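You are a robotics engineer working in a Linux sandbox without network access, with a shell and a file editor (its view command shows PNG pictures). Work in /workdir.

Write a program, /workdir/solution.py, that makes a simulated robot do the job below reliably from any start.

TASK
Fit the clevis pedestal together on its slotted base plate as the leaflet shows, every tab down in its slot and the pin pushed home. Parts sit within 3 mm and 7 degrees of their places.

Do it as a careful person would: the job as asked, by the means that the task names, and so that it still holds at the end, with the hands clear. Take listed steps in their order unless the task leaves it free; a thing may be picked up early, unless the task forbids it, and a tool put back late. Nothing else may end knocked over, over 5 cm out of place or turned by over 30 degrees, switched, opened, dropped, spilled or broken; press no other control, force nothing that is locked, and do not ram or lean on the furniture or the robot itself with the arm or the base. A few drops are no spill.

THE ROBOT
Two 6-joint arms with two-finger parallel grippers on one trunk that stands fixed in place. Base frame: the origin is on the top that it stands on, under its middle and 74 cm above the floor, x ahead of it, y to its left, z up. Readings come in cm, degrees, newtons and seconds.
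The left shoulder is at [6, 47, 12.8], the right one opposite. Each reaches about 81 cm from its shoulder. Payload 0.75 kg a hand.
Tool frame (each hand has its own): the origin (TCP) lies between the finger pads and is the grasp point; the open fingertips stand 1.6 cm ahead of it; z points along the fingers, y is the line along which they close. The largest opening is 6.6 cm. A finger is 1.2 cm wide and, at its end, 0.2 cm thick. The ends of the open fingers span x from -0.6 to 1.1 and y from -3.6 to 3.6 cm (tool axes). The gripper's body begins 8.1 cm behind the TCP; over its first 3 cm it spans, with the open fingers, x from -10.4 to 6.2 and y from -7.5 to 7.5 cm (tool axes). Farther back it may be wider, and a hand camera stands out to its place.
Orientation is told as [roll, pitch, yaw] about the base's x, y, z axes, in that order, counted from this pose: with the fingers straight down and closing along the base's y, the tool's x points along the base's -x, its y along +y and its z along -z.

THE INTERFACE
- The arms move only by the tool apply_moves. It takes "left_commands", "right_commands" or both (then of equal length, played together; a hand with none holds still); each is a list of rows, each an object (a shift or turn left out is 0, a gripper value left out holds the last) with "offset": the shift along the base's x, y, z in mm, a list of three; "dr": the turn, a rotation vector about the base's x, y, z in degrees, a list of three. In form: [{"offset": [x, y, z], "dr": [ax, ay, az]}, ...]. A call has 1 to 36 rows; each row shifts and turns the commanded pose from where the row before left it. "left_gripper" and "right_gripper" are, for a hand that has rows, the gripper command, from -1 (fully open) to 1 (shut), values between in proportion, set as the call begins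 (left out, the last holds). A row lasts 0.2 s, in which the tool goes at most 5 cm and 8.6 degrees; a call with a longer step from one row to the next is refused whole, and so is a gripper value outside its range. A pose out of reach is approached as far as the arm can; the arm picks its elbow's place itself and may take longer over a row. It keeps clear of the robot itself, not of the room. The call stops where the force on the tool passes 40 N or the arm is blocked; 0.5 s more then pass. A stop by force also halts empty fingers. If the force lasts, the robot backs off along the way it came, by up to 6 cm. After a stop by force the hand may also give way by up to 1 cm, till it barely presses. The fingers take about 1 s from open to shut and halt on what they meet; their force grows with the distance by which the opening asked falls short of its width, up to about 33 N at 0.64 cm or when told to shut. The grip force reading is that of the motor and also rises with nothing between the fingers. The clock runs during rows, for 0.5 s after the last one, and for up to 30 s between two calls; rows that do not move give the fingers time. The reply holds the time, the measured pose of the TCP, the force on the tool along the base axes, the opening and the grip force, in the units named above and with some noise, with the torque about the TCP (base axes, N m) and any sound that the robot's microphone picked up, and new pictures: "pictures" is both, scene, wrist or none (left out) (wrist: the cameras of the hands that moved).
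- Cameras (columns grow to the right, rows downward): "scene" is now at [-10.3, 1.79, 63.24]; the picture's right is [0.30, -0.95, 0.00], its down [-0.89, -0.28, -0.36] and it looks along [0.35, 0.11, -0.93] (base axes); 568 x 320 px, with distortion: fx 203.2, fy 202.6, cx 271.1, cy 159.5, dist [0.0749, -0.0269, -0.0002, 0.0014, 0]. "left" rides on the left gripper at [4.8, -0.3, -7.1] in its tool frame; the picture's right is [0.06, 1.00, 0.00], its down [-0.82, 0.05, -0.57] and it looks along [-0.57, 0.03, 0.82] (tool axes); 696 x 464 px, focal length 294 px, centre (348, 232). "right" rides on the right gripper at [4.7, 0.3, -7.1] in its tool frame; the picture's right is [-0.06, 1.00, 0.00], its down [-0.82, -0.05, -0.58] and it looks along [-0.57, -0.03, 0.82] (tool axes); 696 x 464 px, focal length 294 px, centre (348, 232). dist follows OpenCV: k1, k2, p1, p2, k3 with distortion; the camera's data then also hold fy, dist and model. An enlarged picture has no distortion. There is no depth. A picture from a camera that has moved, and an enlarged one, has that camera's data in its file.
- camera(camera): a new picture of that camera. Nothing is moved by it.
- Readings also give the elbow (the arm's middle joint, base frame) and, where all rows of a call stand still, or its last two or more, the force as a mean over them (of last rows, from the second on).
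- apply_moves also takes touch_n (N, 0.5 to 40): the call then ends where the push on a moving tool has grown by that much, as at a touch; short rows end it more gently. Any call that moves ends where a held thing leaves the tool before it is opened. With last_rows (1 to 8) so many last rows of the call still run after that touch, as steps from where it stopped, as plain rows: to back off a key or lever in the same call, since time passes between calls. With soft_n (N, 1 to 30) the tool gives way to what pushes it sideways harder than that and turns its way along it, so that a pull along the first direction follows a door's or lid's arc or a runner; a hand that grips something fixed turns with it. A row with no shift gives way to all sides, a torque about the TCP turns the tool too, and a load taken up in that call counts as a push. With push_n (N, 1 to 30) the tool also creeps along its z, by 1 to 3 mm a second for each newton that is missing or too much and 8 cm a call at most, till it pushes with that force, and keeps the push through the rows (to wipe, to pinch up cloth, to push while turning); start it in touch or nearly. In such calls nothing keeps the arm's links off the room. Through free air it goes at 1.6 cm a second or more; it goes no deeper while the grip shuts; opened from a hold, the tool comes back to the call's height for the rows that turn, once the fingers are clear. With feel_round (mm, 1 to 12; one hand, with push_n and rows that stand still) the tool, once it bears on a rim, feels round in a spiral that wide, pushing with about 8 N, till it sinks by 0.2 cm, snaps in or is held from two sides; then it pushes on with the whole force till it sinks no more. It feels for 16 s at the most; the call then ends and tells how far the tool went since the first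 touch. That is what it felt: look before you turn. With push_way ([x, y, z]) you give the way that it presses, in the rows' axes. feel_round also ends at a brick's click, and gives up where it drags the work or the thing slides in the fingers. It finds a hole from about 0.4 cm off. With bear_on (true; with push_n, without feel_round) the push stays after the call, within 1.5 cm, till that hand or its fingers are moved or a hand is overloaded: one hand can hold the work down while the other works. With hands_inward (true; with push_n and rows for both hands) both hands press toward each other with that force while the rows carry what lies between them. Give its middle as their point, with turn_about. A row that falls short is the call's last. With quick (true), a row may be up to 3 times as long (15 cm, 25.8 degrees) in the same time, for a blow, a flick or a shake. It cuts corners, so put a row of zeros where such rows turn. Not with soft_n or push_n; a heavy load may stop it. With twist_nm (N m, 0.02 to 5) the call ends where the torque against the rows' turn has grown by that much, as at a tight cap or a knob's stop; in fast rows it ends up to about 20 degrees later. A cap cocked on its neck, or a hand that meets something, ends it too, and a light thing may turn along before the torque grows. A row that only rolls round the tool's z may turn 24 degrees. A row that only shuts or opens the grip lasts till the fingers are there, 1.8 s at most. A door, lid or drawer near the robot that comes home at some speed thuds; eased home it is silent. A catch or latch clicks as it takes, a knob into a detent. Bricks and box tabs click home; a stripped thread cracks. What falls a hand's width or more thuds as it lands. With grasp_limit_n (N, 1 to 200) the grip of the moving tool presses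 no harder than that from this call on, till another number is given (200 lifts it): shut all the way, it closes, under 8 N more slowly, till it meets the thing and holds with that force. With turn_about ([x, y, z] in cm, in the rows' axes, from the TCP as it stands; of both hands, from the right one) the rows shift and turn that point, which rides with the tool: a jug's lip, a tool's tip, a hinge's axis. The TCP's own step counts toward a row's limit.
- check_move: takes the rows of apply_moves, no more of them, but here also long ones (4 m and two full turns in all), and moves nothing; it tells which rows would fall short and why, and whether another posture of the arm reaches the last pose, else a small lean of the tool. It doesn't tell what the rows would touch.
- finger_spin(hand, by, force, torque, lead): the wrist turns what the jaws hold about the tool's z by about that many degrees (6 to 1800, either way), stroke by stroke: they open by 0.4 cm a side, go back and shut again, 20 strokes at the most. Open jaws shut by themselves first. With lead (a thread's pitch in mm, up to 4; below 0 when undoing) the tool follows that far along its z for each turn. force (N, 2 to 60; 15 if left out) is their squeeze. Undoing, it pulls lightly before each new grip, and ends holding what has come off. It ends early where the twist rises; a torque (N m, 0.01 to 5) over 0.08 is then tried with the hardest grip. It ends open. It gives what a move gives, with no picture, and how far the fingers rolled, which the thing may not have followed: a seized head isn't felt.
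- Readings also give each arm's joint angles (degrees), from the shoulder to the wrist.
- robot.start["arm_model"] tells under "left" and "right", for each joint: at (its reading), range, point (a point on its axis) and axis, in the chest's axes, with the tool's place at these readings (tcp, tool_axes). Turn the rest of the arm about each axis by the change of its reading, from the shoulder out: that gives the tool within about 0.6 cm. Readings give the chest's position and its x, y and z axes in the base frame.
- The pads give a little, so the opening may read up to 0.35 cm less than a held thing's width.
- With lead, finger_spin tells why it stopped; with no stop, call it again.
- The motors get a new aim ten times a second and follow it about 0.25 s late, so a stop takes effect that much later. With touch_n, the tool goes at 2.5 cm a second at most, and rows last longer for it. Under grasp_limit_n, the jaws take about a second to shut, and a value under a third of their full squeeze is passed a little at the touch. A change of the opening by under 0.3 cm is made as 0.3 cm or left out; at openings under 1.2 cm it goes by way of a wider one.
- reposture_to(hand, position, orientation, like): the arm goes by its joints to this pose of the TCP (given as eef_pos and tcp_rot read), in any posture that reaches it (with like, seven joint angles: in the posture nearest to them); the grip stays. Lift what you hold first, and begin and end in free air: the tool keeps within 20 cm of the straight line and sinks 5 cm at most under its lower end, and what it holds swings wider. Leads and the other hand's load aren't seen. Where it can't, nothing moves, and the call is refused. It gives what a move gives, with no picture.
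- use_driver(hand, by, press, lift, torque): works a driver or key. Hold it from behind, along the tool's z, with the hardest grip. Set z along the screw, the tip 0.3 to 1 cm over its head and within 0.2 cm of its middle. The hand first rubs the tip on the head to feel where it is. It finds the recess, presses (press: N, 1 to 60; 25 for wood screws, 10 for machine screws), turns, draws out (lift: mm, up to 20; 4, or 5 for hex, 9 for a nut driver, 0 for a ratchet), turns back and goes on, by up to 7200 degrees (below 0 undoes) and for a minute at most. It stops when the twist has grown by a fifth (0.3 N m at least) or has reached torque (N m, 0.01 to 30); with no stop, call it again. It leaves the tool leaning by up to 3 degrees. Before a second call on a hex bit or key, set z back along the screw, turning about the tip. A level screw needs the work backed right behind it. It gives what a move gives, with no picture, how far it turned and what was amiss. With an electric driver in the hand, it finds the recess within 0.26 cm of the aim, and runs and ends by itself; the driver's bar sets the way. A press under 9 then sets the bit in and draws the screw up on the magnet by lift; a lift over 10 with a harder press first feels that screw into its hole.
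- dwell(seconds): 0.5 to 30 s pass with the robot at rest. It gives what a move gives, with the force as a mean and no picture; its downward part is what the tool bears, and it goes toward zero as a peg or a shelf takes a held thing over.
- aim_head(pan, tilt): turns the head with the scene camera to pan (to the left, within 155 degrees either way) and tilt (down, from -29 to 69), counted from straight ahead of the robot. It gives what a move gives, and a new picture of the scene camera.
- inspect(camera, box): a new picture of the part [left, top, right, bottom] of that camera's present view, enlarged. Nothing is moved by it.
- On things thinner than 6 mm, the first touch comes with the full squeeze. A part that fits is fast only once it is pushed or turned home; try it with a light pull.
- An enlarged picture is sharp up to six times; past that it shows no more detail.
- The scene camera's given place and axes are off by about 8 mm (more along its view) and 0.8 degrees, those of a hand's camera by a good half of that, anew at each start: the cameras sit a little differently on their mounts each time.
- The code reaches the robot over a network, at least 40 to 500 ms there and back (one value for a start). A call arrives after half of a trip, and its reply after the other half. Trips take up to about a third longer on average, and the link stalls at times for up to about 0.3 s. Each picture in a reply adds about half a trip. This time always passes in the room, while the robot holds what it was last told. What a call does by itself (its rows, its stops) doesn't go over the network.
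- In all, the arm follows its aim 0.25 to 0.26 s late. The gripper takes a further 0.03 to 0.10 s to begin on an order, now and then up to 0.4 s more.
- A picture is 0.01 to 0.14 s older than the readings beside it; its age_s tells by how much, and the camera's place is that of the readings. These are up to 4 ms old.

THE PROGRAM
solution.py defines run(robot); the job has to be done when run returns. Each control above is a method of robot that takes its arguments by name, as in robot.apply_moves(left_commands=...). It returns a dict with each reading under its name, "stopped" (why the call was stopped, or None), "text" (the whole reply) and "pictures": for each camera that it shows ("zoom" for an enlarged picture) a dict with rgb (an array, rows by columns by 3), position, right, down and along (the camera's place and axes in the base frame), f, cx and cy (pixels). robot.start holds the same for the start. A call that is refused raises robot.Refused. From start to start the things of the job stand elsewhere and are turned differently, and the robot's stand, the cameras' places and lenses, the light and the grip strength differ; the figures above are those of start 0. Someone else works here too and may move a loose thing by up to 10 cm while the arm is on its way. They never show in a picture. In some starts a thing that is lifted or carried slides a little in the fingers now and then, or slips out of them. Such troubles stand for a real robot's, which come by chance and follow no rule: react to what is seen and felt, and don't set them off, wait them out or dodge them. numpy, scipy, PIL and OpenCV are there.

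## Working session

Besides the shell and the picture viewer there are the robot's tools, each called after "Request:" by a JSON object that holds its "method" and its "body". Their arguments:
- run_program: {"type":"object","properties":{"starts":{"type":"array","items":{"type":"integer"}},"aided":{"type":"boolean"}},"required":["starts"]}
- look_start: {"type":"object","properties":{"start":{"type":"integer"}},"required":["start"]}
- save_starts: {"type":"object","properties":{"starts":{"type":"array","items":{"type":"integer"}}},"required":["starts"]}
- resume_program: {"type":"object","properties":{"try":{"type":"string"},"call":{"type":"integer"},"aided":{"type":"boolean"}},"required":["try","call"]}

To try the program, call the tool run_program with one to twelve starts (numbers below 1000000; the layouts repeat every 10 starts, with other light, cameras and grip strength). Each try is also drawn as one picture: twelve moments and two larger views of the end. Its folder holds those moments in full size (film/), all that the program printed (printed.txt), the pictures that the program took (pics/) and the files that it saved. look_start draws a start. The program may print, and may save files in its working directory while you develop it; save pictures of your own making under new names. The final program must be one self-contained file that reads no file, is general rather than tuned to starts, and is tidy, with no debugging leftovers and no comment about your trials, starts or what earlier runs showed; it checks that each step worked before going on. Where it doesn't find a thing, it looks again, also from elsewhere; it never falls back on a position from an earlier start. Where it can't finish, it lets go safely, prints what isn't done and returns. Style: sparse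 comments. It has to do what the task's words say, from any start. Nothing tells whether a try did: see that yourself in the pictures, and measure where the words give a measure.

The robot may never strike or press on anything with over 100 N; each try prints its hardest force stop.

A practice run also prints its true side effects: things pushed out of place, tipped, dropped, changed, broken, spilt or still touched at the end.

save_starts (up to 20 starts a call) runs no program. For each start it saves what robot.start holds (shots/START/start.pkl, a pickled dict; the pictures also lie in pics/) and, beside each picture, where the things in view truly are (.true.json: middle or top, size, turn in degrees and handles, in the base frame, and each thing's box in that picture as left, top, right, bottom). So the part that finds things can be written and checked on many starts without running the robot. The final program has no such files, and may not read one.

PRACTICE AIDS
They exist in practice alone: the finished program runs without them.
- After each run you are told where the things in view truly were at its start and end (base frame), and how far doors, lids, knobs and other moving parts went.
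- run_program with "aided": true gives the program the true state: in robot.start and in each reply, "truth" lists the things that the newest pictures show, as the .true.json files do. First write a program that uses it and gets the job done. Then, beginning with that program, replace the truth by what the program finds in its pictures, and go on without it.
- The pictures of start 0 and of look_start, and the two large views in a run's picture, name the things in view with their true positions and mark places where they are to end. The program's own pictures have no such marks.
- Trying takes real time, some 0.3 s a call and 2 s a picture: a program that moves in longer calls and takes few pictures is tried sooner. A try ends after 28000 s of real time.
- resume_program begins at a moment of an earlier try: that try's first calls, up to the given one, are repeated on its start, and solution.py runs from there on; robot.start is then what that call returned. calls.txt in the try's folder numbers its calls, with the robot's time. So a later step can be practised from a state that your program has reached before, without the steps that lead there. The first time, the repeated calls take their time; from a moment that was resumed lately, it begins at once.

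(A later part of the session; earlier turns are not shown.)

```bash
cd /workdir && cat src/f_rig.py src/fa_survey.py src/g_bench.py
```

```text
# ---------------------------------------------------------------- the hands and the cameras

FINGER = (block(-2, 7.4, 0, 2.8, 16, 15.9) + block(-22.7, 19.3, 5.5, 27.5, -42, -42.1),
          block(-27, 28, 6, 28, -49, -60) + block(-22.7, 19.3, 6, 28, -42, -81))
FINGER_EDGES = ([(15.14, 19.8, -22), (7.37, 3.6, 16)], [(7.37, 0, 16), (-1.97, 0, 16), (-21.96, 5.43, -40)],
                [(5.74, 4.95, -25), (8.34, 7.28, -41)])
FINGERS = {side: Shape(*(Hull(np.array(piece) * [1, side, 1]) for piece in FINGER)) for side in PAIR}
PALM = Shape(Hull(block(-34, 40, -76, 76, -80, -108)), Hull(block(25, 62, -12, 12, -66, -90)),
             Hull(block(-38, 38, -40, 40, -106, -240)), Hull(block(-114, -30, -24, 24, -104, -152)))


def hand(T, width):
    return [Body(FINGERS[side], T @ pose(Y * side * width / 2)) for side in PAIR] + [Body(PALM, T)]


class Rig:
    """Keeps track of the base plate, of the joints' offsets and of how the cameras sit on their mounts."""
    PLATE = slice(0, 3)
    MOUNT = {'scene': slice(3, 9), 'left': slice(9, 15), 'right': slice(15, 21)}
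    OFFSETS = {'left': slice(21, 27), 'right': slice(27, 33)}

    def __init__(self, link, arms):
        self.link, self.arms = link, {arm.name: arm for arm in arms}
        mount, offsets = np.r_[2.5, 3, 6, [0.35 * DEG] * 3], np.array([0.8, 0.8, 0.8, 2.5, 2.5, 2.5]) * DEG
        sigma = np.r_[0, 0, 0, 5, 5, 10, [0.6 * DEG] * 3, mount, mount, offsets, offsets]
        self.state, self.cov = np.zeros(len(sigma)), np.diag(sigma ** 2)
        self.lenses = dict(link.robot.start['pictures'])
        self.mounts = {arm.name: inv(arm.told()) @ camera_pose(self.lenses[arm.name]) for arm in arms}
        for arm in arms:
            arm.offsets = self.state[self.OFFSETS[arm.name]]

    @property
    def base(self):
        return level(*self.state[:2], PLATE, self.state[2])

    def loosen(self, mm, degrees):
        self.cov[self.PLATE, self.PLATE] += np.diag([mm, mm, degrees * DEG]) ** 2

    def put(self, T):
        """Takes a rough new place for the base plate."""
        self.state[self.PLATE] = *T[:2, 3], yaw_of(T)
        self.cov[self.PLATE] = self.cov[:, self.PLATE] = 0
        self.loosen(12, 2)

    def seating(self, name):
        return motion(self.state[self.MOUNT[name]], np.zeros(3))

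    def camera(self, name, T=None):
        if name == 'scene':
            return camera_pose(self.lenses[name]) @ self.seating(name)
        return (self.arms[name].T if T is None else T) @ self.mounts[name] @ self.seating(name)

    def hands(self):
        return [body for arm in self.arms.values() for body in hand(arm.T, arm.width)]

    def zoom(self, name, middle, width):
        """An enlarged picture; its middle and width are given in focal lengths."""
        lens = self.lenses[name]
        size = np.array(lens['rgb'].shape[1::-1])
        half = size / 2 * np.clip(width * lens['f'] / size[0], 0.14, 1)
        k1, k2 = lens.get('dist', (0, 0))[:2]
        r2 = min(middle @ middle, 1.5)
        middle = (middle * (1 + k1 * r2 + k2 * r2 ** 2) * lens['f'] + [lens['cx'], lens['cy']]).clip(half, size - half)
        corners = np.r_[middle - half, middle + half].round().astype(int).tolist()
        return self.link.call('inspect', camera=name, box=corners)['pictures']['zoom']

    def panorama(self, f=1000.0):
        """The table before the robot in one view, put together from enlarged pictures."""
        self.lenses['scene'] = self.link.call('aim_head', pan=0, tilt=69)['pictures']['scene']
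        p = carry(inv(self.camera('scene')), block(-40, 440, -460, 500, 0, 0))
        low, high = (p[:, :2] / p[:, 2:]).min(0), (p[:, :2] / p[:, 2:]).max(0)
        size, centre = tuple(((high - low) * f).astype(int)), -low * f
        total = 0
        for part in product((1 / 8, 3 / 8, 5 / 8, 7 / 8), (1 / 6, 3 / 6, 5 / 6)):
            tile = self.zoom('scene', low + (high - low) * part, 0.33 * (high - low)[0])
            rows, cols = (np.bartlett(n + 2)[1:-1] ** 3 for n in tile['rgb'].shape[:2])
            layers = np.dstack([tile['rgb'], np.ones(tile['rgb'].shape[:2])]) * np.outer(rows, cols)[..., None]
            scale = f / tile['f']
            shift = centre - 0.5 - scale * (np.array([tile['cx'], tile['cy']]) - 0.5)
            total += cv2.warpAffine(layers.astype(np.float32), np.c_[scale * np.eye(2), shift], size)
        rgb = (total[..., :3] / np.maximum(total[..., 3:], 1e-30)).round().astype(np.uint8)
        view = View(dict(tile, rgb=rgb, f=f, cx=centre[0], cy=centre[1]), 'scene')
        view.T, view.hands = self.placed(view), self.hands()
        return view

    def view(self, name, around=None, span=None):
        """A new picture, enlarged so that it is span wide at the given point."""
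        if around is None:
            picture = self.link.call('camera', camera=name)['pictures'][name]
        else:
            p = carry(inv(self.camera(name)), around)
            picture = self.zoom(name, p[:2] / max(p[2], 20), span / max(p[2], 20))
        view = View(picture, name)
        if name != 'scene':
            view.q = self.arms[name].joints(view.told @ inv(self.mounts[name]))
        view.T, view.hands = self.placed(view), self.hands()
        return view

    def placed(self, view):
        return view.told @ self.seating('scene') if view.name == 'scene' else self.camera(view.name, self.tool(view))

    def tool(self, view):
        arm = self.arms[view.name]
        return arm.chain.forward(view.q + arm.offsets)

    def sight_fingers(self, arm):
        """Finds the camera's place on the hand from where the open fingers show."""
        view = self.view(arm.name)
        view.T, view.hands = self.mounts[arm.name], []
        edges = Shape(*(Wire((np.array(line) + Y * arm.width / 2) * [1, side, 1])
                        for line in FINGER_EDGES for side in PAIR))
        found = fit([view], [Body(edges, np.eye(4))], [], spread((2.5, 3, 6), 0.35, view.T), view.eye)
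        if found.share > 0.7:
            mount, back = self.MOUNT[arm.name], np.kron(np.eye(2), view.T[:3, :3].T)
            self.state[mount] = gap(inv(view.T) @ inv(found.move) @ view.T, np.eye(4))
            self.cov[mount, mount] = back @ found.cov @ back.T + np.diag([0.4, 0.4, 1.0, *[0.15 * DEG] * 3]) ** 2
        return found.share > 0.7

    def rates(self, view, pivot):
        """How the base plate seems to move in this view with each of the unknowns."""
        def twists(T):
            R = T[:3, :3]
            return np.block([[R, np.cross(R.T, pivot - T[:3, 3]).T], [0 * R, R]])

        H = np.zeros((6, len(self.state)))
        H[:, self.PLATE] = twists(pose(self.base[:3, 3]))[:, [0, 1, 5]]
        H[:, self.MOUNT[view.name]] = -twists(view.T)
        if view.name != 'scene':
            arm = self.arms[view.name]
            H[:, self.OFFSETS[view.name]] = -arm.chain.twists(view.q + arm.offsets, pivot)
        return H

    def register(self, views, built, others):
        """Lays what is built on each view and learns from that; gives the views that suit, their cameras put right."""
        good = []
        for view in views:
            base = self.base
            view.put(self.placed(view))
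            pivot, H = base[:3, 3], self.rates(view, base[:3, 3])
            prior = H @ self.cov @ H.T + np.diag([0.4] * 3 + [0.1 * DEG] * 3) ** 2
            found = fit([view], [Body(body.shape, base @ body.T) for body in built], others,
                        np.linalg.cholesky(prior), pivot, crowd=2000, rounds=6)
            note('   register', view.name, '%.2f %.0f' % (found.share, found.amount), found.z)  #D
            if found.share < 0.42 or found.amount < 60:
                continue
            gain = self.cov @ H.T @ np.linalg.inv(prior)
            self.state += gain @ gap(found.move @ base, base)
            self.cov -= gain @ (prior - found.cov) @ gain.T
            if view.name != 'scene':
                offsets = self.OFFSETS[view.name]
                self.cov[offsets, offsets] += np.eye(6) * (0.03 * DEG) ** 2
            good.append((view, inv(found.move @ base) @ view.T))
        for view, T in good:
            view.put(self.base @ T)
        return [view for view, _ in good]


# ---------------------------------------------------------------- finding things

HUES = ((TABLE, 0, 0), (STEEL, 0.24, 0.22), (STEEL, 0.33, 0.1), (STEEL, 0.16, 0.14), (WOOD, 0.47, -0.11),
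        (WOOD, 0.3, -0.15), (BRASS, 0.44, -0.49))


def attitudes(kind, tilted):
    """The ways in which a part may be turned: as it rests on the level, or tilted anyhow."""
    k = np.arange(260) + 0.5
    tilts = Rotation.from_euler('zx', np.c_[k * 2.39996, np.arccos(1 - k / 130)]).as_matrix() if tilted else kind.rests
    found, ups, turns = [], [], kind.turns[:, :3, :3]
    for R in tilts:
        if not any((turns @ R[2] @ up).max() > np.cos(9 * DEG) for up in ups):
            ups.append(R[2])
            alike = (turns @ R[2] @ R[2] > 0.999).sum()
            count = int(np.ceil(kind.shape.radius * (1.0 if tilted else 2.0) / alike))
            found += [spin @ R for spin in spun(Z, count * alike)[:count]]
    return np.array(found)


def sweep(view, shape, turns, heights, pixels, cap):
    """Scores and poses of the shape's best attitudes with its middle at one of some neighbouring pixels."""
    rows, mean = shape.rows[::-(-len(shape.rows) // 1500) | 1], pixels.mean(0)
    middles = view.on_plane(mean[None], heights[:, None])
    eyes = np.einsum('kij,ki->kj', turns, view.eye - middles) + shape.middle
    a, b = (eyes @ rows[:, k:k + 3].T > (rows[:, :3] * rows[:, k:k + 3]).sum(1) for k in (6, 9))
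    run = np.cumsum(np.choose(rows[:, 13].astype(int), [a | b, a & b, a ^ b]) * rows[:, 12], axis=1)
    marks = (np.arange(len(turns))[:, None] + (np.arange(90) + 0.5) / 90).ravel()
    picks = np.searchsorted((run / run[:, -1:] + np.arange(len(turns))[:, None]).ravel(), marks) % len(rows)
    rows = rows[picks].reshape(len(turns), 90, -1)
    seen = ~Body(shape, np.eye(4)).hides(np.repeat(eyes, 90, 0), rows[..., :3].reshape(-1, 3)).reshape(-1, 90)
    points = (rows[..., :3] - shape.middle) @ turns.transpose(0, 2, 1) + middles[:, None]
    at = view.project(points)
    along = view.project(points + rows[..., 3:6] @ turns.transpose(0, 2, 1)) - at
    weights = (seen * np.linalg.norm(along, axis=2) * run[:, -1:] / 90).astype(np.float32)
    bins = np.round(np.arctan2(along[..., 0], -along[..., 1]) * BINS / np.pi).astype(int) % BINS
    stride = np.array([1, view.size[0]])
    cells = (np.round(at - mean).astype(int) @ stride + bins * view.size.prod()).astype(np.int32)
    found = view.distances().take(cells[..., None] + (pixels @ stride).astype(np.int32), mode='clip')
    scores = (weights[:, None] @ (0.62 - np.minimum(found, cap) / cap))[:, 0] / weights.sum(1, keepdims=True) ** 0.5
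    return [(scores[k].max(), pose(view.on_plane(pixels[scores[k].argmax()], heights[k]), turns[k]) @ pose(-shape.middle))
            for k in np.argsort(-scores.max(1))[:8]]


class Survey:
    """What a view of the whole table shows, by colours and by edges."""
    STEP = 2

    def __init__(self, view):
        self.view = view
        tone = np.log(cv2.GaussianBlur(view.rgb.astype(np.float32), (0, 0), 1.2)[::self.STEP, ::self.STEP] + 12)
        chroma = tone[..., ::2] - tone[..., 1:2]
        green = chroma.sum(2) < np.percentile(chroma.sum(2), 50)
        chroma -= np.median(chroma[green], axis=0)
        hues = np.array(HUES)
        self.hue = hues[np.linalg.norm(chroma[..., None, :] - hues[:, 1:], axis=3).argmin(2), 0].astype(np.uint8)
        self.corners = cv2.convexHull(cv2.findNonZero(self.grown(self.hue == TABLE, -3).astype(np.uint8)))
        self.table = cv2.fillConvexPoly(np.zeros_like(self.hue), self.corners, 1) > 0

    def outline(self):
        return self.view.on_plane(self.corners[:, 0] * self.STEP, 0)[:, :2].astype(np.float32)

    @staticmethod
    def grown(mask, by):
        disc = cv2.getStructuringElement(cv2.MORPH_ELLIPSE, (2 * abs(by) + 1,) * 2)
        return (cv2.dilate if by > 0 else cv2.erode)(mask.astype(np.uint8), disc) > 0

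    def covered(self, *bodies):
        mask = np.zeros(self.hue.shape, bool)
        for body in bodies:
            at = self.view.project(body.cloud) / self.STEP
            (u0, v0), (u1, v1) = np.clip([at.min(0) - 2, at.max(0) + 3], 0, mask.shape[::-1]).astype(int)
            v, u = np.mgrid[v0:v1, u0:u1].reshape(2, -1)
            if len(u):
                mask[v, u] |= body.hides(self.view.eye, self.view.on_plane(np.c_[u, v] * self.STEP, -30))
        return mask

    def boards(self):
        count, labels, stats, _ = cv2.connectedComponentsWithStats(self.grown(self.hue == WOOD, -1).astype(np.uint8))
        found = []
        for k in range(1, count):
            if stats[k, 4] > 1200:
                points = self.view.on_plane(np.argwhere(labels == k)[:, ::-1] * self.STEP, PLATE)[:, :2]
                corners = cv2.boxPoints(cv2.minAreaRect(points.astype(np.float32)))
                found.append(Body(Shape(Prism([corners], 0, PLATE, step=3)), np.eye(4)))
        return found

    def leads(self, kind, spots, raised, tilted, count):
        """Rough poses of such a part with its middle on the spots."""
        pixels, turns, found = np.argwhere(spots), attitudes(kind, tilted), []
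        pixels = pixels[(pixels % 2 == 0).all(1) if tilted else pixels.sum(1) % 2 == 0]
        low, high = (kind.heights(turns, up) for up in (False, True))
        patches = pixels // 36 @ [1000, 1]
        for patch in np.unique(patches):
            v, u = pixels[patches == patch].T
            found += sweep(self.view, kind.shape, turns, high if raised[v, u].mean() > 0.5 else low,
                           np.c_[u, v] * self.STEP, 7 if tilted else 4.5)
        parts = []
        for _, T in sorted(found, key=lambda lead: -lead[0]):
            if len(parts) < count and all(misfit(kind, T, part.T) > 7 for part in parts):
                parts.append(Part(kind, T))
        return parts

    def refine(self, part, known, floors, tilted):
        """Lays a roughly placed part on the picture; gives its merit and the pixels that it covers."""
        kind, guess = part.kind, carry(part.T, part.shape.middle)
        racked = any(over(body, guess) for body in floors)
        middle = self.view.on_plane(self.view.project(guess), kind.heights(part.T[None, :3, :3], racked))
        part.T = shifted(part.T, middle - guess)
        ray = np.r_[unit(middle - self.view.eye) * (8 if tilted else 0.7), 0, 0, 0]
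        for mm, degrees in ((3, 6), (1, 2)) if tilted else ((2, (0.3, 0.3, 3)), (0.5, (0.3, 0.3, 1))):
            rack = [Body(kind.rack, part.T)] if racked and kind.rack and part.T[2, 2] > 0.99 else []
            match = fit([self.view], [part], known + rack, np.c_[spread((mm, mm, 0), degrees), ray], middle,
                        tries=int(mm > 1), crowd=150, rounds=2)
            part.T = match.move @ part.T
            if match.share < 0.4:
                return 0, None
        mask = self.covered(part)
        pure = np.isin(self.hue[mask], kind.hues).sum() / (mask.sum() + 1)
        part.note = (match.share, match.amount, pure)  #D
        return match.amount * (1 - 0.45 / match.share) * (pure > 0.6), mask

    def find(self, wanted, known, floors, tilted=False, near=None):
        """The wanted kinds of part, among what the known bodies leave unexplained or where near says."""
        free = self.grown(self.table, 4) & (~self.grown(self.covered(*known), 3) if near is None else near)
        raised, options = self.covered(*floors), []
        for kind in dict.fromkeys(wanted):
            own, fitting = (self.grown(free & np.isin(self.hue, hues), -1) for hues in (kind.hues[:1], kind.hues))
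            spots = self.grown(own, 8) & self.grown(self.grown(fitting, 7), -6) & self.grown(self.table, -2)
            if kind.hues[0] == WOOD and near is None:
                spots &= ~raised
            for part in self.leads(kind, spots, raised, tilted, 40 if tilted else 6 + 4 * wanted.count(kind)):
                merit, mask = self.refine(part, known, floors, tilted)
                options += [(merit, part, mask)] * bool(merit > 4)
        found, taken = [], np.zeros_like(free)
        for _, part, mask in sorted(options, key=lambda option: -option[0]):
            if taken[mask].mean() < 0.3 and sum(p.kind is part.kind for p in found) < wanted.count(part.kind):
                found.append(part)
                taken |= mask
        return found


# ---------------------------------------------------------------- moving about the bench


def facing(p, yaw, lean=0.0):
    """A tool pose whose camera looks along the yaw, with the fingers leaning that way; in degrees."""
    return pose(p, rot(Z * yaw * DEG) @ rot(-Y * lean * DEG) @ DOWN)


def bearing(v):
    return np.arctan2(v[1], v[0]) / DEG


def pillar(x, y, r, top):
    return Hull([(a, b, z) for a, b in circle(x, y, r, 12) for z in (0, top)])


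class Bench:
    """What stands where, and how the hands get about without touching it."""

    def __init__(self, robot):
        self.link = Link(robot)
        self.arms = [Arm(self.link, name) for name in ('left', 'right')]
        self.rig = Rig(self.link, self.arms)
        self.built = [Part(PLINTH, np.eye(4))]
        self.loose, self.boards, self.racks, self.outline = [], [], [], None
        mast = Hull(block(-22, 22, -22, 22, 100, 101) + block(-88, -44, -20, 20, 380, 381))
        feet = [pillar(*arm.chain.shoulder[:2], r, top) for arm in self.arms for r, top in ((104, 20), (58, 170))]
        self.trunk = Body(Shape(pillar(0, 0, 50, 52), Hull(block(-36, 36, -36, 36, 52, 105)), mast, *feet), np.eye(4))

    def other(self, arm):
        return self.arms[arm is self.arms[0]]

    def holder(self, part):
        return next((arm for arm in self.arms if arm.load is part), None)

    def assembly(self):
        return [Body(body.shape, self.rig.base @ body.T) for body in self.built]

    def things(self):
        return self.assembly() + self.loose + self.boards + self.racks

    def obstacles(self, *but):
        return np.vstack([body.cloud for body in self.things() + [self.trunk] if body not in but])

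    def clearings(self, *but):
        """A few places between the arms where the table is barest."""
        spots = np.array(list(product(range(60, 400, 15), range(-240, 241, 15))), float)
        inside = [cv2.pointPolygonTest(self.outline, tuple(spot), True) for spot in spots]
        bare = np.minimum(cKDTree(self.obstacles(*but)[:, :2]).query(spots)[0], np.array(inside) - 25)
        merit, found = np.minimum(bare, 70) - 0.05 * np.abs(spots[:, 1]), []
        for _ in range(5):
            found.append(spots[merit.argmax()])
            merit[np.linalg.norm(spots - found[-1], axis=1) < 70] = -np.inf
        return found

    @staticmethod
    def bulk(arm, T, width=None):
        """The hand and its load as hulls."""
        load = [Body(arm.load.shape.envelope, T @ arm.hold)] if arm.load else []
        return hand(T, max(arm.width, arm.opening) if width is None else width) + load

    @staticmethod
    def room(hulls, points):
        """The hulls' distance from the points, from the table and from the leaflet behind the trunk."""
        corners = np.vstack([carry(body.T, solid.hull.points) for body in hulls for solid in body.shape.solids])
        low, high = corners.min(0), corners.max(0)
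        near = points[((points > low - 40) & (points < high + 40)).all(1)]
        return min(clearance(hulls, near), low[2], low[0] + 85, 40)

    @staticmethod
    def apart(hulls, others):
        return clearance(hulls, np.vstack([body.cloud for body in others]))

    @staticmethod
    def between(arm, start, goal):
        q = arm.chain.posture(start)
        q = arm.chain.inverse(start, arm.joints()) if q is None else q
        return [start] + [arm.chain.forward(q + arm.offsets) for q in arm.line(q - arm.offsets, goal, 25, 25)]

    def detour(self, arm, start, goal, points):
        """A stopover, if there is one, that spares carrying the load over high things."""
        a, b = (carry(T @ arm.hold, arm.load.shape.middle)[:2] for T in (start, goal))
        spots = (a + b) / 2 + np.array(list(product(range(-120, 121, 20), repeat=2)))
        high, cost = cKDTree(points[points[:, 2] > 30, :2]), 0
        for end in (a, b):
            near = high.query(end + (spots - end) * np.linspace(0, 1, 20)[:, None, None])[0]
            cost = cost + np.linalg.norm(spots - end, axis=1) * (1 + 8 * (1 - near / 35).clip(0).mean(0))
        straight = self.between(arm, start, goal)
        for k in np.argsort(cost)[:(cost < 0.8 * cost[len(cost) // 2] - 40).sum()]:
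            T = straight[int((len(straight) - 1) * norm(spots[k] - a) / (norm(spots[k] - a) + norm(spots[k] - b)))]
            T = shifted(T, np.r_[spots[k] - carry(T @ arm.hold, arm.load.shape.middle)[:2], 0])
            if (cv2.pointPolygonTest(self.outline, tuple(spots[k]), True) > 60 and arm.reaches(T)
                    and self.room(self.bulk(arm, shifted(T, 25 * Z)), points) > 14):
                return [T]
        return []

    def route(self, arm, start, goal, margin=14):
        """The lowest way up, across and down that is clear of the things on the table."""
        points = self.obstacles(arm.load, self.other(arm).load)
        detour = self.detour(arm, start, goal, points) if arm.load else []
        for height, via in product(min(start[2, 3], goal[2, 3]) + np.arange(0, 220, 12), [detour] + [[]] * len(detour)):
            way = [shifted(T, Z * max(0, height - T[2, 3])) for T in (start, *via, goal)]
            if all(self.room(self.bulk(arm, T), points) > margin
                   for a, b in zip(way, way[1:]) for T in self.between(arm, a, b)):
                return way[int(height <= start[2, 3]):] + [goal] * int(height > goal[2, 3])
        raise Trouble(f'no clear way for the {arm.name} hand')

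    def crosses(self, arm, way):
        other = self.other(arm)
        standing = self.bulk(other, other.T)
        now = self.apart(self.bulk(arm, arm.T), standing)
        return any(self.apart(self.bulk(arm, T), standing) < min(12, now - 1)
                   for a, b in zip([arm.T] + way, way) for T in self.between(arm, a, b))

    def travel(self, arm, goal, finish=2.0):
        if norm(gap(goal, arm.T) / [4, 4, 4, 0.03, 0.03, 0.03]) < 1:
            return
        arm.anchor()
        way = self.route(arm, arm.T, goal)
        if self.crosses(arm, way):
            other = self.other(arm)
            other.move(*self.route(other, other.T, self.rest(other)), finish=6)
        arm.move(*way, speed=28 if arm.load else 42, finish=finish)

    @staticmethod
    def rest(arm):
        return arm.waiting if arm.load else facing((300, 300 * arm.side, 190), -40 * arm.side)

    def park(self):
        for arm in sorted(self.arms, key=lambda arm: bool(arm.load)):
            if norm(gap(arm.T, self.rest(arm))) > 15:
                self.travel(arm, self.rest(arm), finish=6)

    def aimed(self, arm, target, yaw, lean, distance):
        """The tool pose whose camera has the target that far ahead, between the open fingers."""
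        T = facing((0, 0, 0), yaw, lean)
        return shifted(T, target - carry(self.rig.camera(arm.name, T), np.array([0, -0.2, 1]) * distance))

    def lookout(self, arm, body, poses, width):
        """A pose from which this hand sees the body well and is clear of the other hand at all those poses."""
        points, target = self.obstacles(self.other(arm).load), body.cloud.mean(0)
        busy = thinned(np.vstack([piece.cloud for T in poses for piece in hand(T, width)] + [body.cloud]), 8)
        cover = self.assembly() + hand(poses[0], width) + [self.trunk] + [p for p in self.loose if p.at[2] < 60]
        best, now = (0, None), arm.T
        for yaw, lean in product(bearing(target - arm.chain.shoulder) + np.arange(-60, 61, 20), (20, 32, 44)):
            for distance in range(170, 330, 25):
                T = self.aimed(arm, target, yaw, lean, distance)
                hulls = hand(T, WIDEST)
                if clearance(hulls, busy) > 25 and self.room(hulls, points) > 20 and arm.reaches(T):
                    camera, seen = self.rig.camera(arm.name, T), thinned(body.cloud, 5)
                    seen = seen[~np.any([thing.hides(camera[:3, 3], seen) for thing in cover], axis=0)]
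                    area = len(thinned(seen @ camera[:3, :2], 6))
                    score = area ** 0.5 / (distance + 250 + 0.1 * norm(gap(T, now)[:3]))
                    best = max(best, (score, T), key=lambda option: option[0])
                    break
        if best[1] is None:
            raise Trouble(f'the {arm.name} hand has no place to watch from')
        return best[1]
```

```bash
cd /workdir && cat src/h_plan.py src/i_eyes.py
```

```text
# ---------------------------------------------------------------- choosing grips

SLACK, PLAY, STANDOFF = 8.0, 3.5, 14.0
DEAREST = 14.0


def awkwardness(arm, tools):
    """A rough cost of each of these tool poses for the arm."""
    wrist = tools[..., :3, :3] @ arm.chain.wrist + tools[..., :3, 3] - arm.chain.shoulder
    outward, ahead = unit(wrist * [1, 1, 0]), tools[..., :3, 2]
    aside, stretch = np.cross(Z, outward), np.linalg.norm(wrist, axis=-1) / arm.chain.span
    lean, roll = (np.arccos(c.clip(-1, 1)) for c in (-ahead[..., 2], (tools[..., :3, 1] * aside).sum(-1)))
    cost = ((lean / (40 * DEG)) ** 2 + 2 * (ahead * aside).sum(-1) ** 2 + 0.25 * (roll / (80 * DEG)) ** 3
            + (np.maximum(stretch - 0.88, 0) / 0.1) ** 2)
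    return np.where((stretch < 0.98) & (lean < 82 * DEG), cost, np.inf)


def backed(T, by):
    return T @ pose(-Z * by)


class Options:
    """What it costs an arm to hold a part in one of some poses, for each grip; guessed first, tested on demand."""

    def __init__(self, arm, poses, grips, openings, points, away, extra=0.0):
        self.arm, self.poses, self.openings, self.points, self.away = arm, poses, openings, points, away
        self.grips, self.tools = grips, poses[:, None] @ grips
        self.cost = np.maximum(awkwardness(arm, self.tools), awkwardness(arm, pose(away) @ self.tools) - 0.5) + extra
        self.tested = np.zeros(self.cost.shape, bool)

    def confirmed(self, grip):
        """Whether this grip's best pose has been tested; tests it if not."""
        k = self.cost[:, grip].argmin()
        if self.tested[k, grip]:
            return True
        T, self.tested[k, grip] = self.tools[k, grip], True
        room = Bench.room(hand(T, min(self.openings[grip], WIDEST)), self.points)
        if (room > 0.4 and all(self.arm.reaches(P) for P in (T, shifted(T, self.away), backed(T, 35)))
                and all(Bench.room(hand(shifted(T, self.away * part), self.openings[grip] - 2 * PLAY), self.points) > 0.4
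                        for part in (0.2, 0.4, 0.6))
                and self.arm.allowed(T, min(self.openings[grip], WIDEST))):
            self.cost[k, grip] += 2.5 * max(1 - room / 5, 0) ** 2
        else:
            self.cost[k, grip] = np.inf
        return False

    def hold(self, grip, width, slack=SLACK):
        return Hold(self.arm, self.poses[self.cost[:, grip].argmin()], self.grips[grip], width, slack)


class Hold:
    """An arm's grip on a part, and the part's pose for which it is meant."""

    def __init__(self, arm, T, grip, width, slack=SLACK):
        self.arm, self.T, self.grip, self.width, self.slack = arm, T, grip, width, slack
        self.tool, self.opening = T @ grip, min(width + 2 * slack, WIDEST)


def cheapest(choices, width, slack):
    while (best := min(choices, key=lambda options: options.cost.min())).cost.min() < DEAREST:
        grip = best.cost.min(0).argmin()
        if best.confirmed(grip):
            return best.hold(grip, width, slack)
    return None


def pressing(bench, part):
    """The hold whose fingertips stand just off the part's crown."""
    kind, out = part.kind, bench.rig.base[:3, :3] @ part.kind.out
    side, width = np.cross(kind.out, Y), 13.0 * (kind.shape is BOSS)
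    tips = np.array([pose(kind.crown, rot(Y * a * DEG) @ np.array([side * s, Y * s, -kind.out]).T) @ pose(-TIP)
                     for a in range(-70, 71, 10) for s in PAIR])
    poses = np.array([shifted(T, out * STANDOFF) for T in part.T @ kind.turns if T[:3, :3] @ kind.out @ out > 0])
    slant = 3 * (1 + tips[:, :3, 2] @ kind.out)
    hold = cheapest([Options(arm, poses, tips, np.full(len(tips), width + 2 * PLAY), bench.obstacles(), out * 10, slant)
                     for arm in bench.arms], width, 0)
    if hold is None:
        raise Trouble(f'no hand can press the {kind.name} home')
    return hold


def pulling(bench, plate):
    """A free hand's hold on the base plate, between a hole and the rim."""
    points, grips = bench.obstacles()[len(BASE.cloud):], PLINTH.grips
    lever = np.abs((plate.T @ PLINTH.turns[:, None] @ grips)[..., 1, 3] - plate.at[1]) / 30
    slant = np.where(grips[:, 2, 2] < -0.95, 0, np.inf)
    return cheapest([Options(arm, plate.T @ PLINTH.turns, grips, PLINTH.widths + 2 * PLAY, points, 40 * Z, lever + slant)
                     for arm in bench.arms if not arm.load], PLINTH.widths[0], 2.5)


class Planner:
    """Finds how a part gets from where it is into a seat: in one hand, or passed from one to the other."""

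    def __init__(self, bench, part, seats):
        self.bench, self.part, kind = bench, part, part.kind
        self.points = bench.obstacles(part)
        self.grips, self.widths, self.costs = kind.grips, kind.widths, kind.costs.copy()
        holder = bench.holder(part)
        if holder:
            self.grips = np.concatenate([self.grips, inv(holder.hold)[None]])
            self.widths, self.costs = np.r_[self.widths, holder.width], np.r_[self.costs, 0]
        self.fitting = {len(kind.grips)}
        base = bench.rig.base
        goals = np.concatenate([base @ shifted(seat, kind.out * kind.short) @ kind.turns for seat in seats])
        self.starts, self.ends = {}, {}
        for arm in bench.arms:
            start = Options(arm, part.T @ kind.turns, self.grips, self.widths + 2 * SLACK, self.points, 40 * Z)
            if holder:
                start.cost[:], start.tested[:] = np.inf, True
                start.cost[0, -1] = 0 if arm is holder else np.inf
            far = np.linalg.norm(goals[:, :3, 3] - arm.chain.shoulder, axis=1)[:, None] / 500
            self.starts[arm] = start
            self.ends[arm] = Options(arm, goals, self.grips, self.widths + 2 * PLAY, self.points,
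                                     base[:3, :3] @ kind.out * (kind.gates[0] + 25), far)

    def fits(self, grip):
        """Whether the grip is known to keep the hand off the part; tests it if not."""
        if grip in self.fitting:
            return True
        self.fitting.add(grip)
        if clearance(hand(self.grips[grip], self.widths[grip] + 4), self.part.shape.cloud) < 0.8:
            self.costs[grip] = np.inf
        return False

    def hold(self, options, grip):
        return options.hold(grip, self.widths[grip])

    def direct(self, limit):
        arms = self.bench.arms
        while True:
            total = np.array([self.starts[arm].cost.min(0) + self.ends[arm].cost.min(0) + self.costs for arm in arms])
            if total.min() > limit:
                return None
            k, grip = np.unravel_index(total.argmin(), total.shape)
            start, end = self.starts[arms[k]], self.ends[arms[k]]
            if self.fits(grip) and start.confirmed(grip) and end.confirmed(grip):
                return total.min(), [self.hold(start, grip), self.hold(end, grip)]

    def shortlist(self, options, count=36):
        """The cheapest holds that stand the tests."""
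        found, left = [], np.zeros(len(self.costs))
        while len(found) < count:
            total = options.cost.min(0) + self.costs + left
            grip = total.argmin()
            if total[grip] > DEAREST:
                break
            if self.fits(grip) and options.confirmed(grip):
                found.append((total[grip] - left[grip], self.hold(options, grip)))
                alike = np.abs(self.grips - self.grips[grip])[:, :3].max(1) < (0.2, 0.2, 0.2, 5)
                left = left + 1.5 * alike.all(1)
                left[grip] = np.inf
        return found

    @cached_property
    def clearings(self):
        return self.bench.clearings(self.part)

    def meeting(self, giver, taker, turn):
        """The part's pose in which both hands can have it, low over a bare stretch of the table."""
        grips = giver.grip, turn @ taker.grip
        shut, nearing = hand(grips[0], giver.width + 2 * PLAY), hand(grips[1], taker.opening)
        pairs = (shut, hand(grips[1], taker.width)), (hand(grips[0], giver.width), nearing)
        if any(Bench.apart(*pair[::way]) < 4 for pair in pairs for way in PAIR):
            return None
        down, across = unit(grips[0][:3, 2] + grips[1][:3, 2]), unit(grips[0][:3, 2] - grips[1][:3, 2])
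        world = np.array([-Z, -Y * giver.arm.side, np.cross(Z, Y * giver.arm.side)])
        R = world.T @ np.array([down, across, np.cross(down, across)])
        for spot, rise, yaw in product(self.clearings, (55, 80, 110, 150), (0, 25, -25)):
            T = pose((*spot, rise), rot(Z * yaw * DEG) @ R) @ pose(-self.part.shape.middle)
            tools = [(arm, backed(T @ grip, by)) for arm, grip in zip((giver.arm, taker.arm), grips) for by in (0, 50)]
            if max(awkwardness(*tool) for tool in tools) < 5.5:
                hulls = [Body(body.shape, T @ body.T) for body in shut + nearing] + [Body(self.part.shape.envelope, T)]
                if Bench.room(hulls, self.points) > 15 and all(arm.reaches(tool) for arm, tool in tools):
                    return T
        return None

    def passed(self, limit):
        options = []
        for arm in self.bench.arms:
            givers = self.shortlist(self.starts[arm])
            takers = self.shortlist(self.ends[self.bench.other(arm)]) if givers else []
            for (a, giver), (b, taker) in product(givers, takers):
                grips = self.part.kind.turns @ taker.grip
                angles = np.arccos((grips[:, :3, 2] @ giver.grip[:3, 2]).clip(-1, 1)) / DEG
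                apart = np.linalg.norm((grips - giver.grip)[:, :3] @ np.r_[TIP, 1], axis=1)
                costs = a + b + 2.5 + ((angles - 105) / 40) ** 2 + 10 / (apart + 1)
                options += [(costs[k], giver, taker, self.part.kind.turns[k])
                            for k in np.nonzero((angles > 60) & (angles < 155) & (apart > 10) & (costs < limit))[0]]
        for cost, giver, taker, turn in sorted(options, key=lambda option: option[0])[:1500]:
            T = self.meeting(giver, taker, turn)
            if T is not None:
                return cost, [giver, Hold(giver.arm, T, giver.grip, giver.width),
                              Hold(taker.arm, T @ turn, taker.grip, taker.width), taker]
        return None

    def holds(self):
        """The holds from the first to the last."""
        best = self.direct(DEAREST)
        if best is None or best[0] > 6:
            best = self.passed(best[0] if best else 2 * DEAREST) or best
        if best is None:
            raise Trouble(f'no grip brings the {self.part.kind.name} to its seat')
        self.cost = best[0]  #D
        return best[1]


# ---------------------------------------------------------------- keeping track of the parts

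class Scene(Bench):
    """Finds and measures the base plate and the parts."""

    def vacant(self, kind):
        return [seat for seat in kind.seats if not any(part.seat is seat for part in self.built)]

    def missing(self):
        return [kind for kind in STEPS for _ in range(len(self.vacant(kind)) - sum(p.kind is kind for p in self.loose))]

    def cover(self, *but):
        return [body for body in self.things() + [self.trunk] if body not in but]

    def survey(self):
        """Looks over the table with the hands out of the way, and finds the base plate again."""
        self.park()
        survey = Survey(self.rig.panorama())
        self.rig.loosen(2, 1)
        if not self.rig.state[:2].any() or not self.rig.register([survey.view], self.built, self.loose + [self.trunk]):
            steel = survey.grown(survey.grown(survey.hue == STEEL, 4), -22) & survey.table
            state, cov = self.rig.state.copy(), self.rig.cov.copy()
            for lead in survey.leads(PLINTH, steel, np.zeros_like(steel), False, 5):
                self.rig.put(nearest(PLINTH, lead.T, self.rig.base))
                if self.rig.register([survey.view], self.built, [self.trunk]):
                    break
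                self.rig.state[:], self.rig.cov[:] = state, cov
            else:
                keep(self, survey)  #D
                raise Trouble('the base plate is not to be seen')
        return survey

    def calibrate(self, arm):
        """Learns the arm's errors from how the base plate shows in a few postures."""
        for place, yaw, lean in (((0, 50, 136), -90, 0), ((0, 10, 100), -20, 0), ((30, 70, 100), -120, 30)):
            T = facing(self.rig.base[:3, 3] + np.array(place) * [1, arm.side, 1], yaw * arm.side, lean)
            if arm.reaches(T):
                self.travel(arm, T, finish=4)
                self.rig.register([self.rig.view(arm.name)], self.built, [])
        self.park()

    def begin(self):
        for arm in self.arms:
            self.travel(arm, self.rest(arm), finish=6)
            self.rig.sight_fingers(arm)
        self.survey()
        for arm in self.arms:
            self.calibrate(arm)
        survey = self.survey()
        self.boards, self.outline = survey.boards(), survey.outline()
        self.loose = survey.find(self.missing(), self.assembly() + [self.trunk], self.boards)
        self.racks = [Body(part.kind.rack, part.T) for part in self.loose
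                      if part.kind.rack and part.T[2, 2] > 0.99 and any(over(board, part.at) for board in self.boards)]
        if any(part.kind.short and part.T[:3, 0] @ self.rig.base[:3, 0] < 0 for part in self.loose):
            self.rig.state[2] += np.pi
        snap('survey', [survey.view], self.loose + self.assembly())  #D
        keep(self, survey)  #D

    def search(self):
        """Brings the list of loose parts up to date, and looks for missing ones however they may lie."""
        lost = [part for part in self.loose if part.doubted]
        survey = self.survey()
        for part in [part for part in self.loose if not self.holder(part)]:
            found = fit([survey.view], [part], self.cover(part), spread(1.5, 1), tries=1)
            if part.doubted or found.share < 0.55 and not any(arm.load for arm in self.arms):
                self.loose.remove(part)
        note('search', [k.name for k in self.missing()])  #D
        if lost:  #D
            keep(self, survey, self.around(lost[0].at * [1, 1, 0] + 20 * Z), lost)  #D
        self.loose += survey.find(self.missing(), self.assembly() + self.loose + [self.trunk], self.boards)
        snap('search', [survey.view], self.loose + self.assembly())  #D

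    def around(self, target):
        """Views of a place from several sides, taken from well above it."""
        views = []
        for arm in (arm for arm in self.arms if not arm.load):
            for yaw in bearing(target - arm.chain.shoulder) + np.array([-45, 55]) * arm.side:
                T = self.aimed(arm, target, yaw, 12, 280)
                if arm.reaches(T) and self.room(hand(T, WIDEST), self.obstacles()) > 20:
                    self.travel(arm, T, finish=5)
                    views.append(self.rig.view(arm.name, target, 320))
            self.park()
        return views

    def spot(self, arm, part, S, earlier=()):
        """Measures a part with this hand's camera; gives its pose and the views."""
        middle, cover = carry(part.T, part.shape.middle), self.cover(part)
        views = [*earlier, self.rig.view(arm.name, middle, 70 + 2.6 * part.shape.radius)]
        body = Body(part.shape, fit(views, [part], cover, S, middle).move @ part.T)
        found = fit(views[-1:], [body], cover, spread(0.7, 0.3), middle, 2)
        body.T = found.move @ body.T
        note('  spot %.2f %.0f' % (found.share, found.amount), gap(body.T, part.T) / [1, 1, 1, DEG, DEG, DEG], found.z[:3] * .7)  #D
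        snap('spot', views, [body], cover)  #D
        if found.share < 0.5:
            part.doubted = True
            raise Trouble(f'the {part.kind.name} is not where it was')
        return body.T, views

    def views(self, part, arm):
        """Both hands' pictures of a part near the base plate, their cameras put right by that plate."""
        middle = carry(part.T, part.shape.middle)
        self.rig.loosen(0.7, 0.4)
        views = [self.rig.view(arm.name), self.rig.view(self.other(arm).name, middle, 160 + part.shape.radius)]
        views = self.rig.register(views, self.built, self.loose + [self.trunk])
        if not views:
            raise Trouble('the base plate is not where it was')
        return views

    def measure(self, views, part, guesses, S, pivot, cover):
        """The part's pose near one of the guesses, and the fit there."""
        tried = [(fit(views, [Body(part.shape, T)], cover, S, pivot), T) for T in guesses]
        found, T = max(tried, key=lambda option: option[0].amount * option[0].share)
        T = found.move @ T
        found = fit(views, [Body(part.shape, T)], cover, spread(0.6, 0.9), pivot, 0)
        return found.move @ T, found

    def look(self, arm):
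        """Measures how the part lies in the hand; gives the views."""
        part = arm.load
        part.T = arm.T @ arm.hold
        views = self.views(part, arm)
        tool, cover = arm.T, self.cover(part)
        for mm, angles in ((4, [0]), (7, range(-60, 61, 12))):
            guesses = [tool @ motion(np.r_[0, 0, 0, Y * angle * DEG], TIP) @ arm.hold for angle in angles]
            T, found = self.measure(views, part, guesses, spread((mm, 1.5, mm), (2, 6, 2), tool), carry(tool, TIP), cover)
            if min(found.shares, default=0) > 0.6:
                break
        note('  look', np.array(found.shares), '%.0f' % found.amount, gap(inv(tool) @ T @ inv(arm.hold), np.eye(4)) / [1, 1, 1, DEG, DEG, DEG], 'base', self.rig.state[:3] / [1, 1, DEG])  #D
        snap('look', views, [Body(part.shape, T)] + self.assembly())  #D
        if found.share < 0.45:
            raise Trouble(f'the {part.kind.name} is not to be seen in the hand')
        part.T, arm.hold = T, inv(tool) @ T
        return views

    def audit(self, views, parts):
        """Where built parts are on the base plate, as far as the views show them; None for those that are gone."""
        base, cover = self.rig.base, self.cover()
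        for part in parts:
            body = cover[self.built.index(part)]
            others = [thing for thing in cover if thing is not body]
            found = fit(views, [body], others, spread(0.4, 0.8), tries=0)
            T = found.move @ body.T
            if found.amount > 45 * found.share:
                if found.share < 0.7:
                    T, found = self.measure(views, part, [body.T], spread(1, (5, 5, 1)), body.at, others)
                yield part, inv(base) @ T if found.share > 0.4 else None

    def accept(self, part):
        """Counts a loose part as built if it is home in a seat."""
        T = inv(self.rig.base) @ part.T
        for seat in self.vacant(part.kind):
            off, askew = deviation(part.kind, T, seat)
            if off < 1.3 and askew < 3 * DEG:
                self.loose.remove(part)
                self.built.append(part)
                part.seat, part.T = seat, motion(gap(nearest(part.kind, T, seat), seat) / 2, seat[:3, 3]) @ seat

    def examine(self, part, arm):
        """Measures a part that was left in its seat, and sees that the others are still in theirs."""
        T = inv(self.rig.base) @ part.T
        views = self.views(part, arm)
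        base = self.rig.base
        part.T, found = self.measure(views, part, [base @ T], spread(1 + 1.5 * abs(part.kind.out), 2, base),
                                     carry(base, T[:3, 3]), self.cover(part))
        note('  examine', np.array(found.shares), '%.0f' % found.amount, min(deviation(part.kind, part.T, base @ s) for s in part.kind.seats) / np.array([1, DEG]))  #D
        snap('examine', views, [part] + self.assembly())  #D
        part.doubted = found.share < 0.45
        for other, T in list(self.audit(views, self.built[1:])):
            if T is None or np.greater(deviation(other.kind, T, other.seat), (2.2, 5 * DEG)).any():
                note('  UNSEATED', other.kind.name, other.seat[:3, 3], T is not None and gap(T, other.T) / [1, 1, 1, DEG, DEG, DEG])  #D
                self.built.remove(other)
                self.loose.append(other)
                other.T, other.seat, other.doubted = base @ (other.T if T is None else T), None, T is None
        if not part.doubted:
            self.accept(part)
        if any(other.doubted for other in self.loose):
            raise Trouble('a part did not stay in its seat')
```

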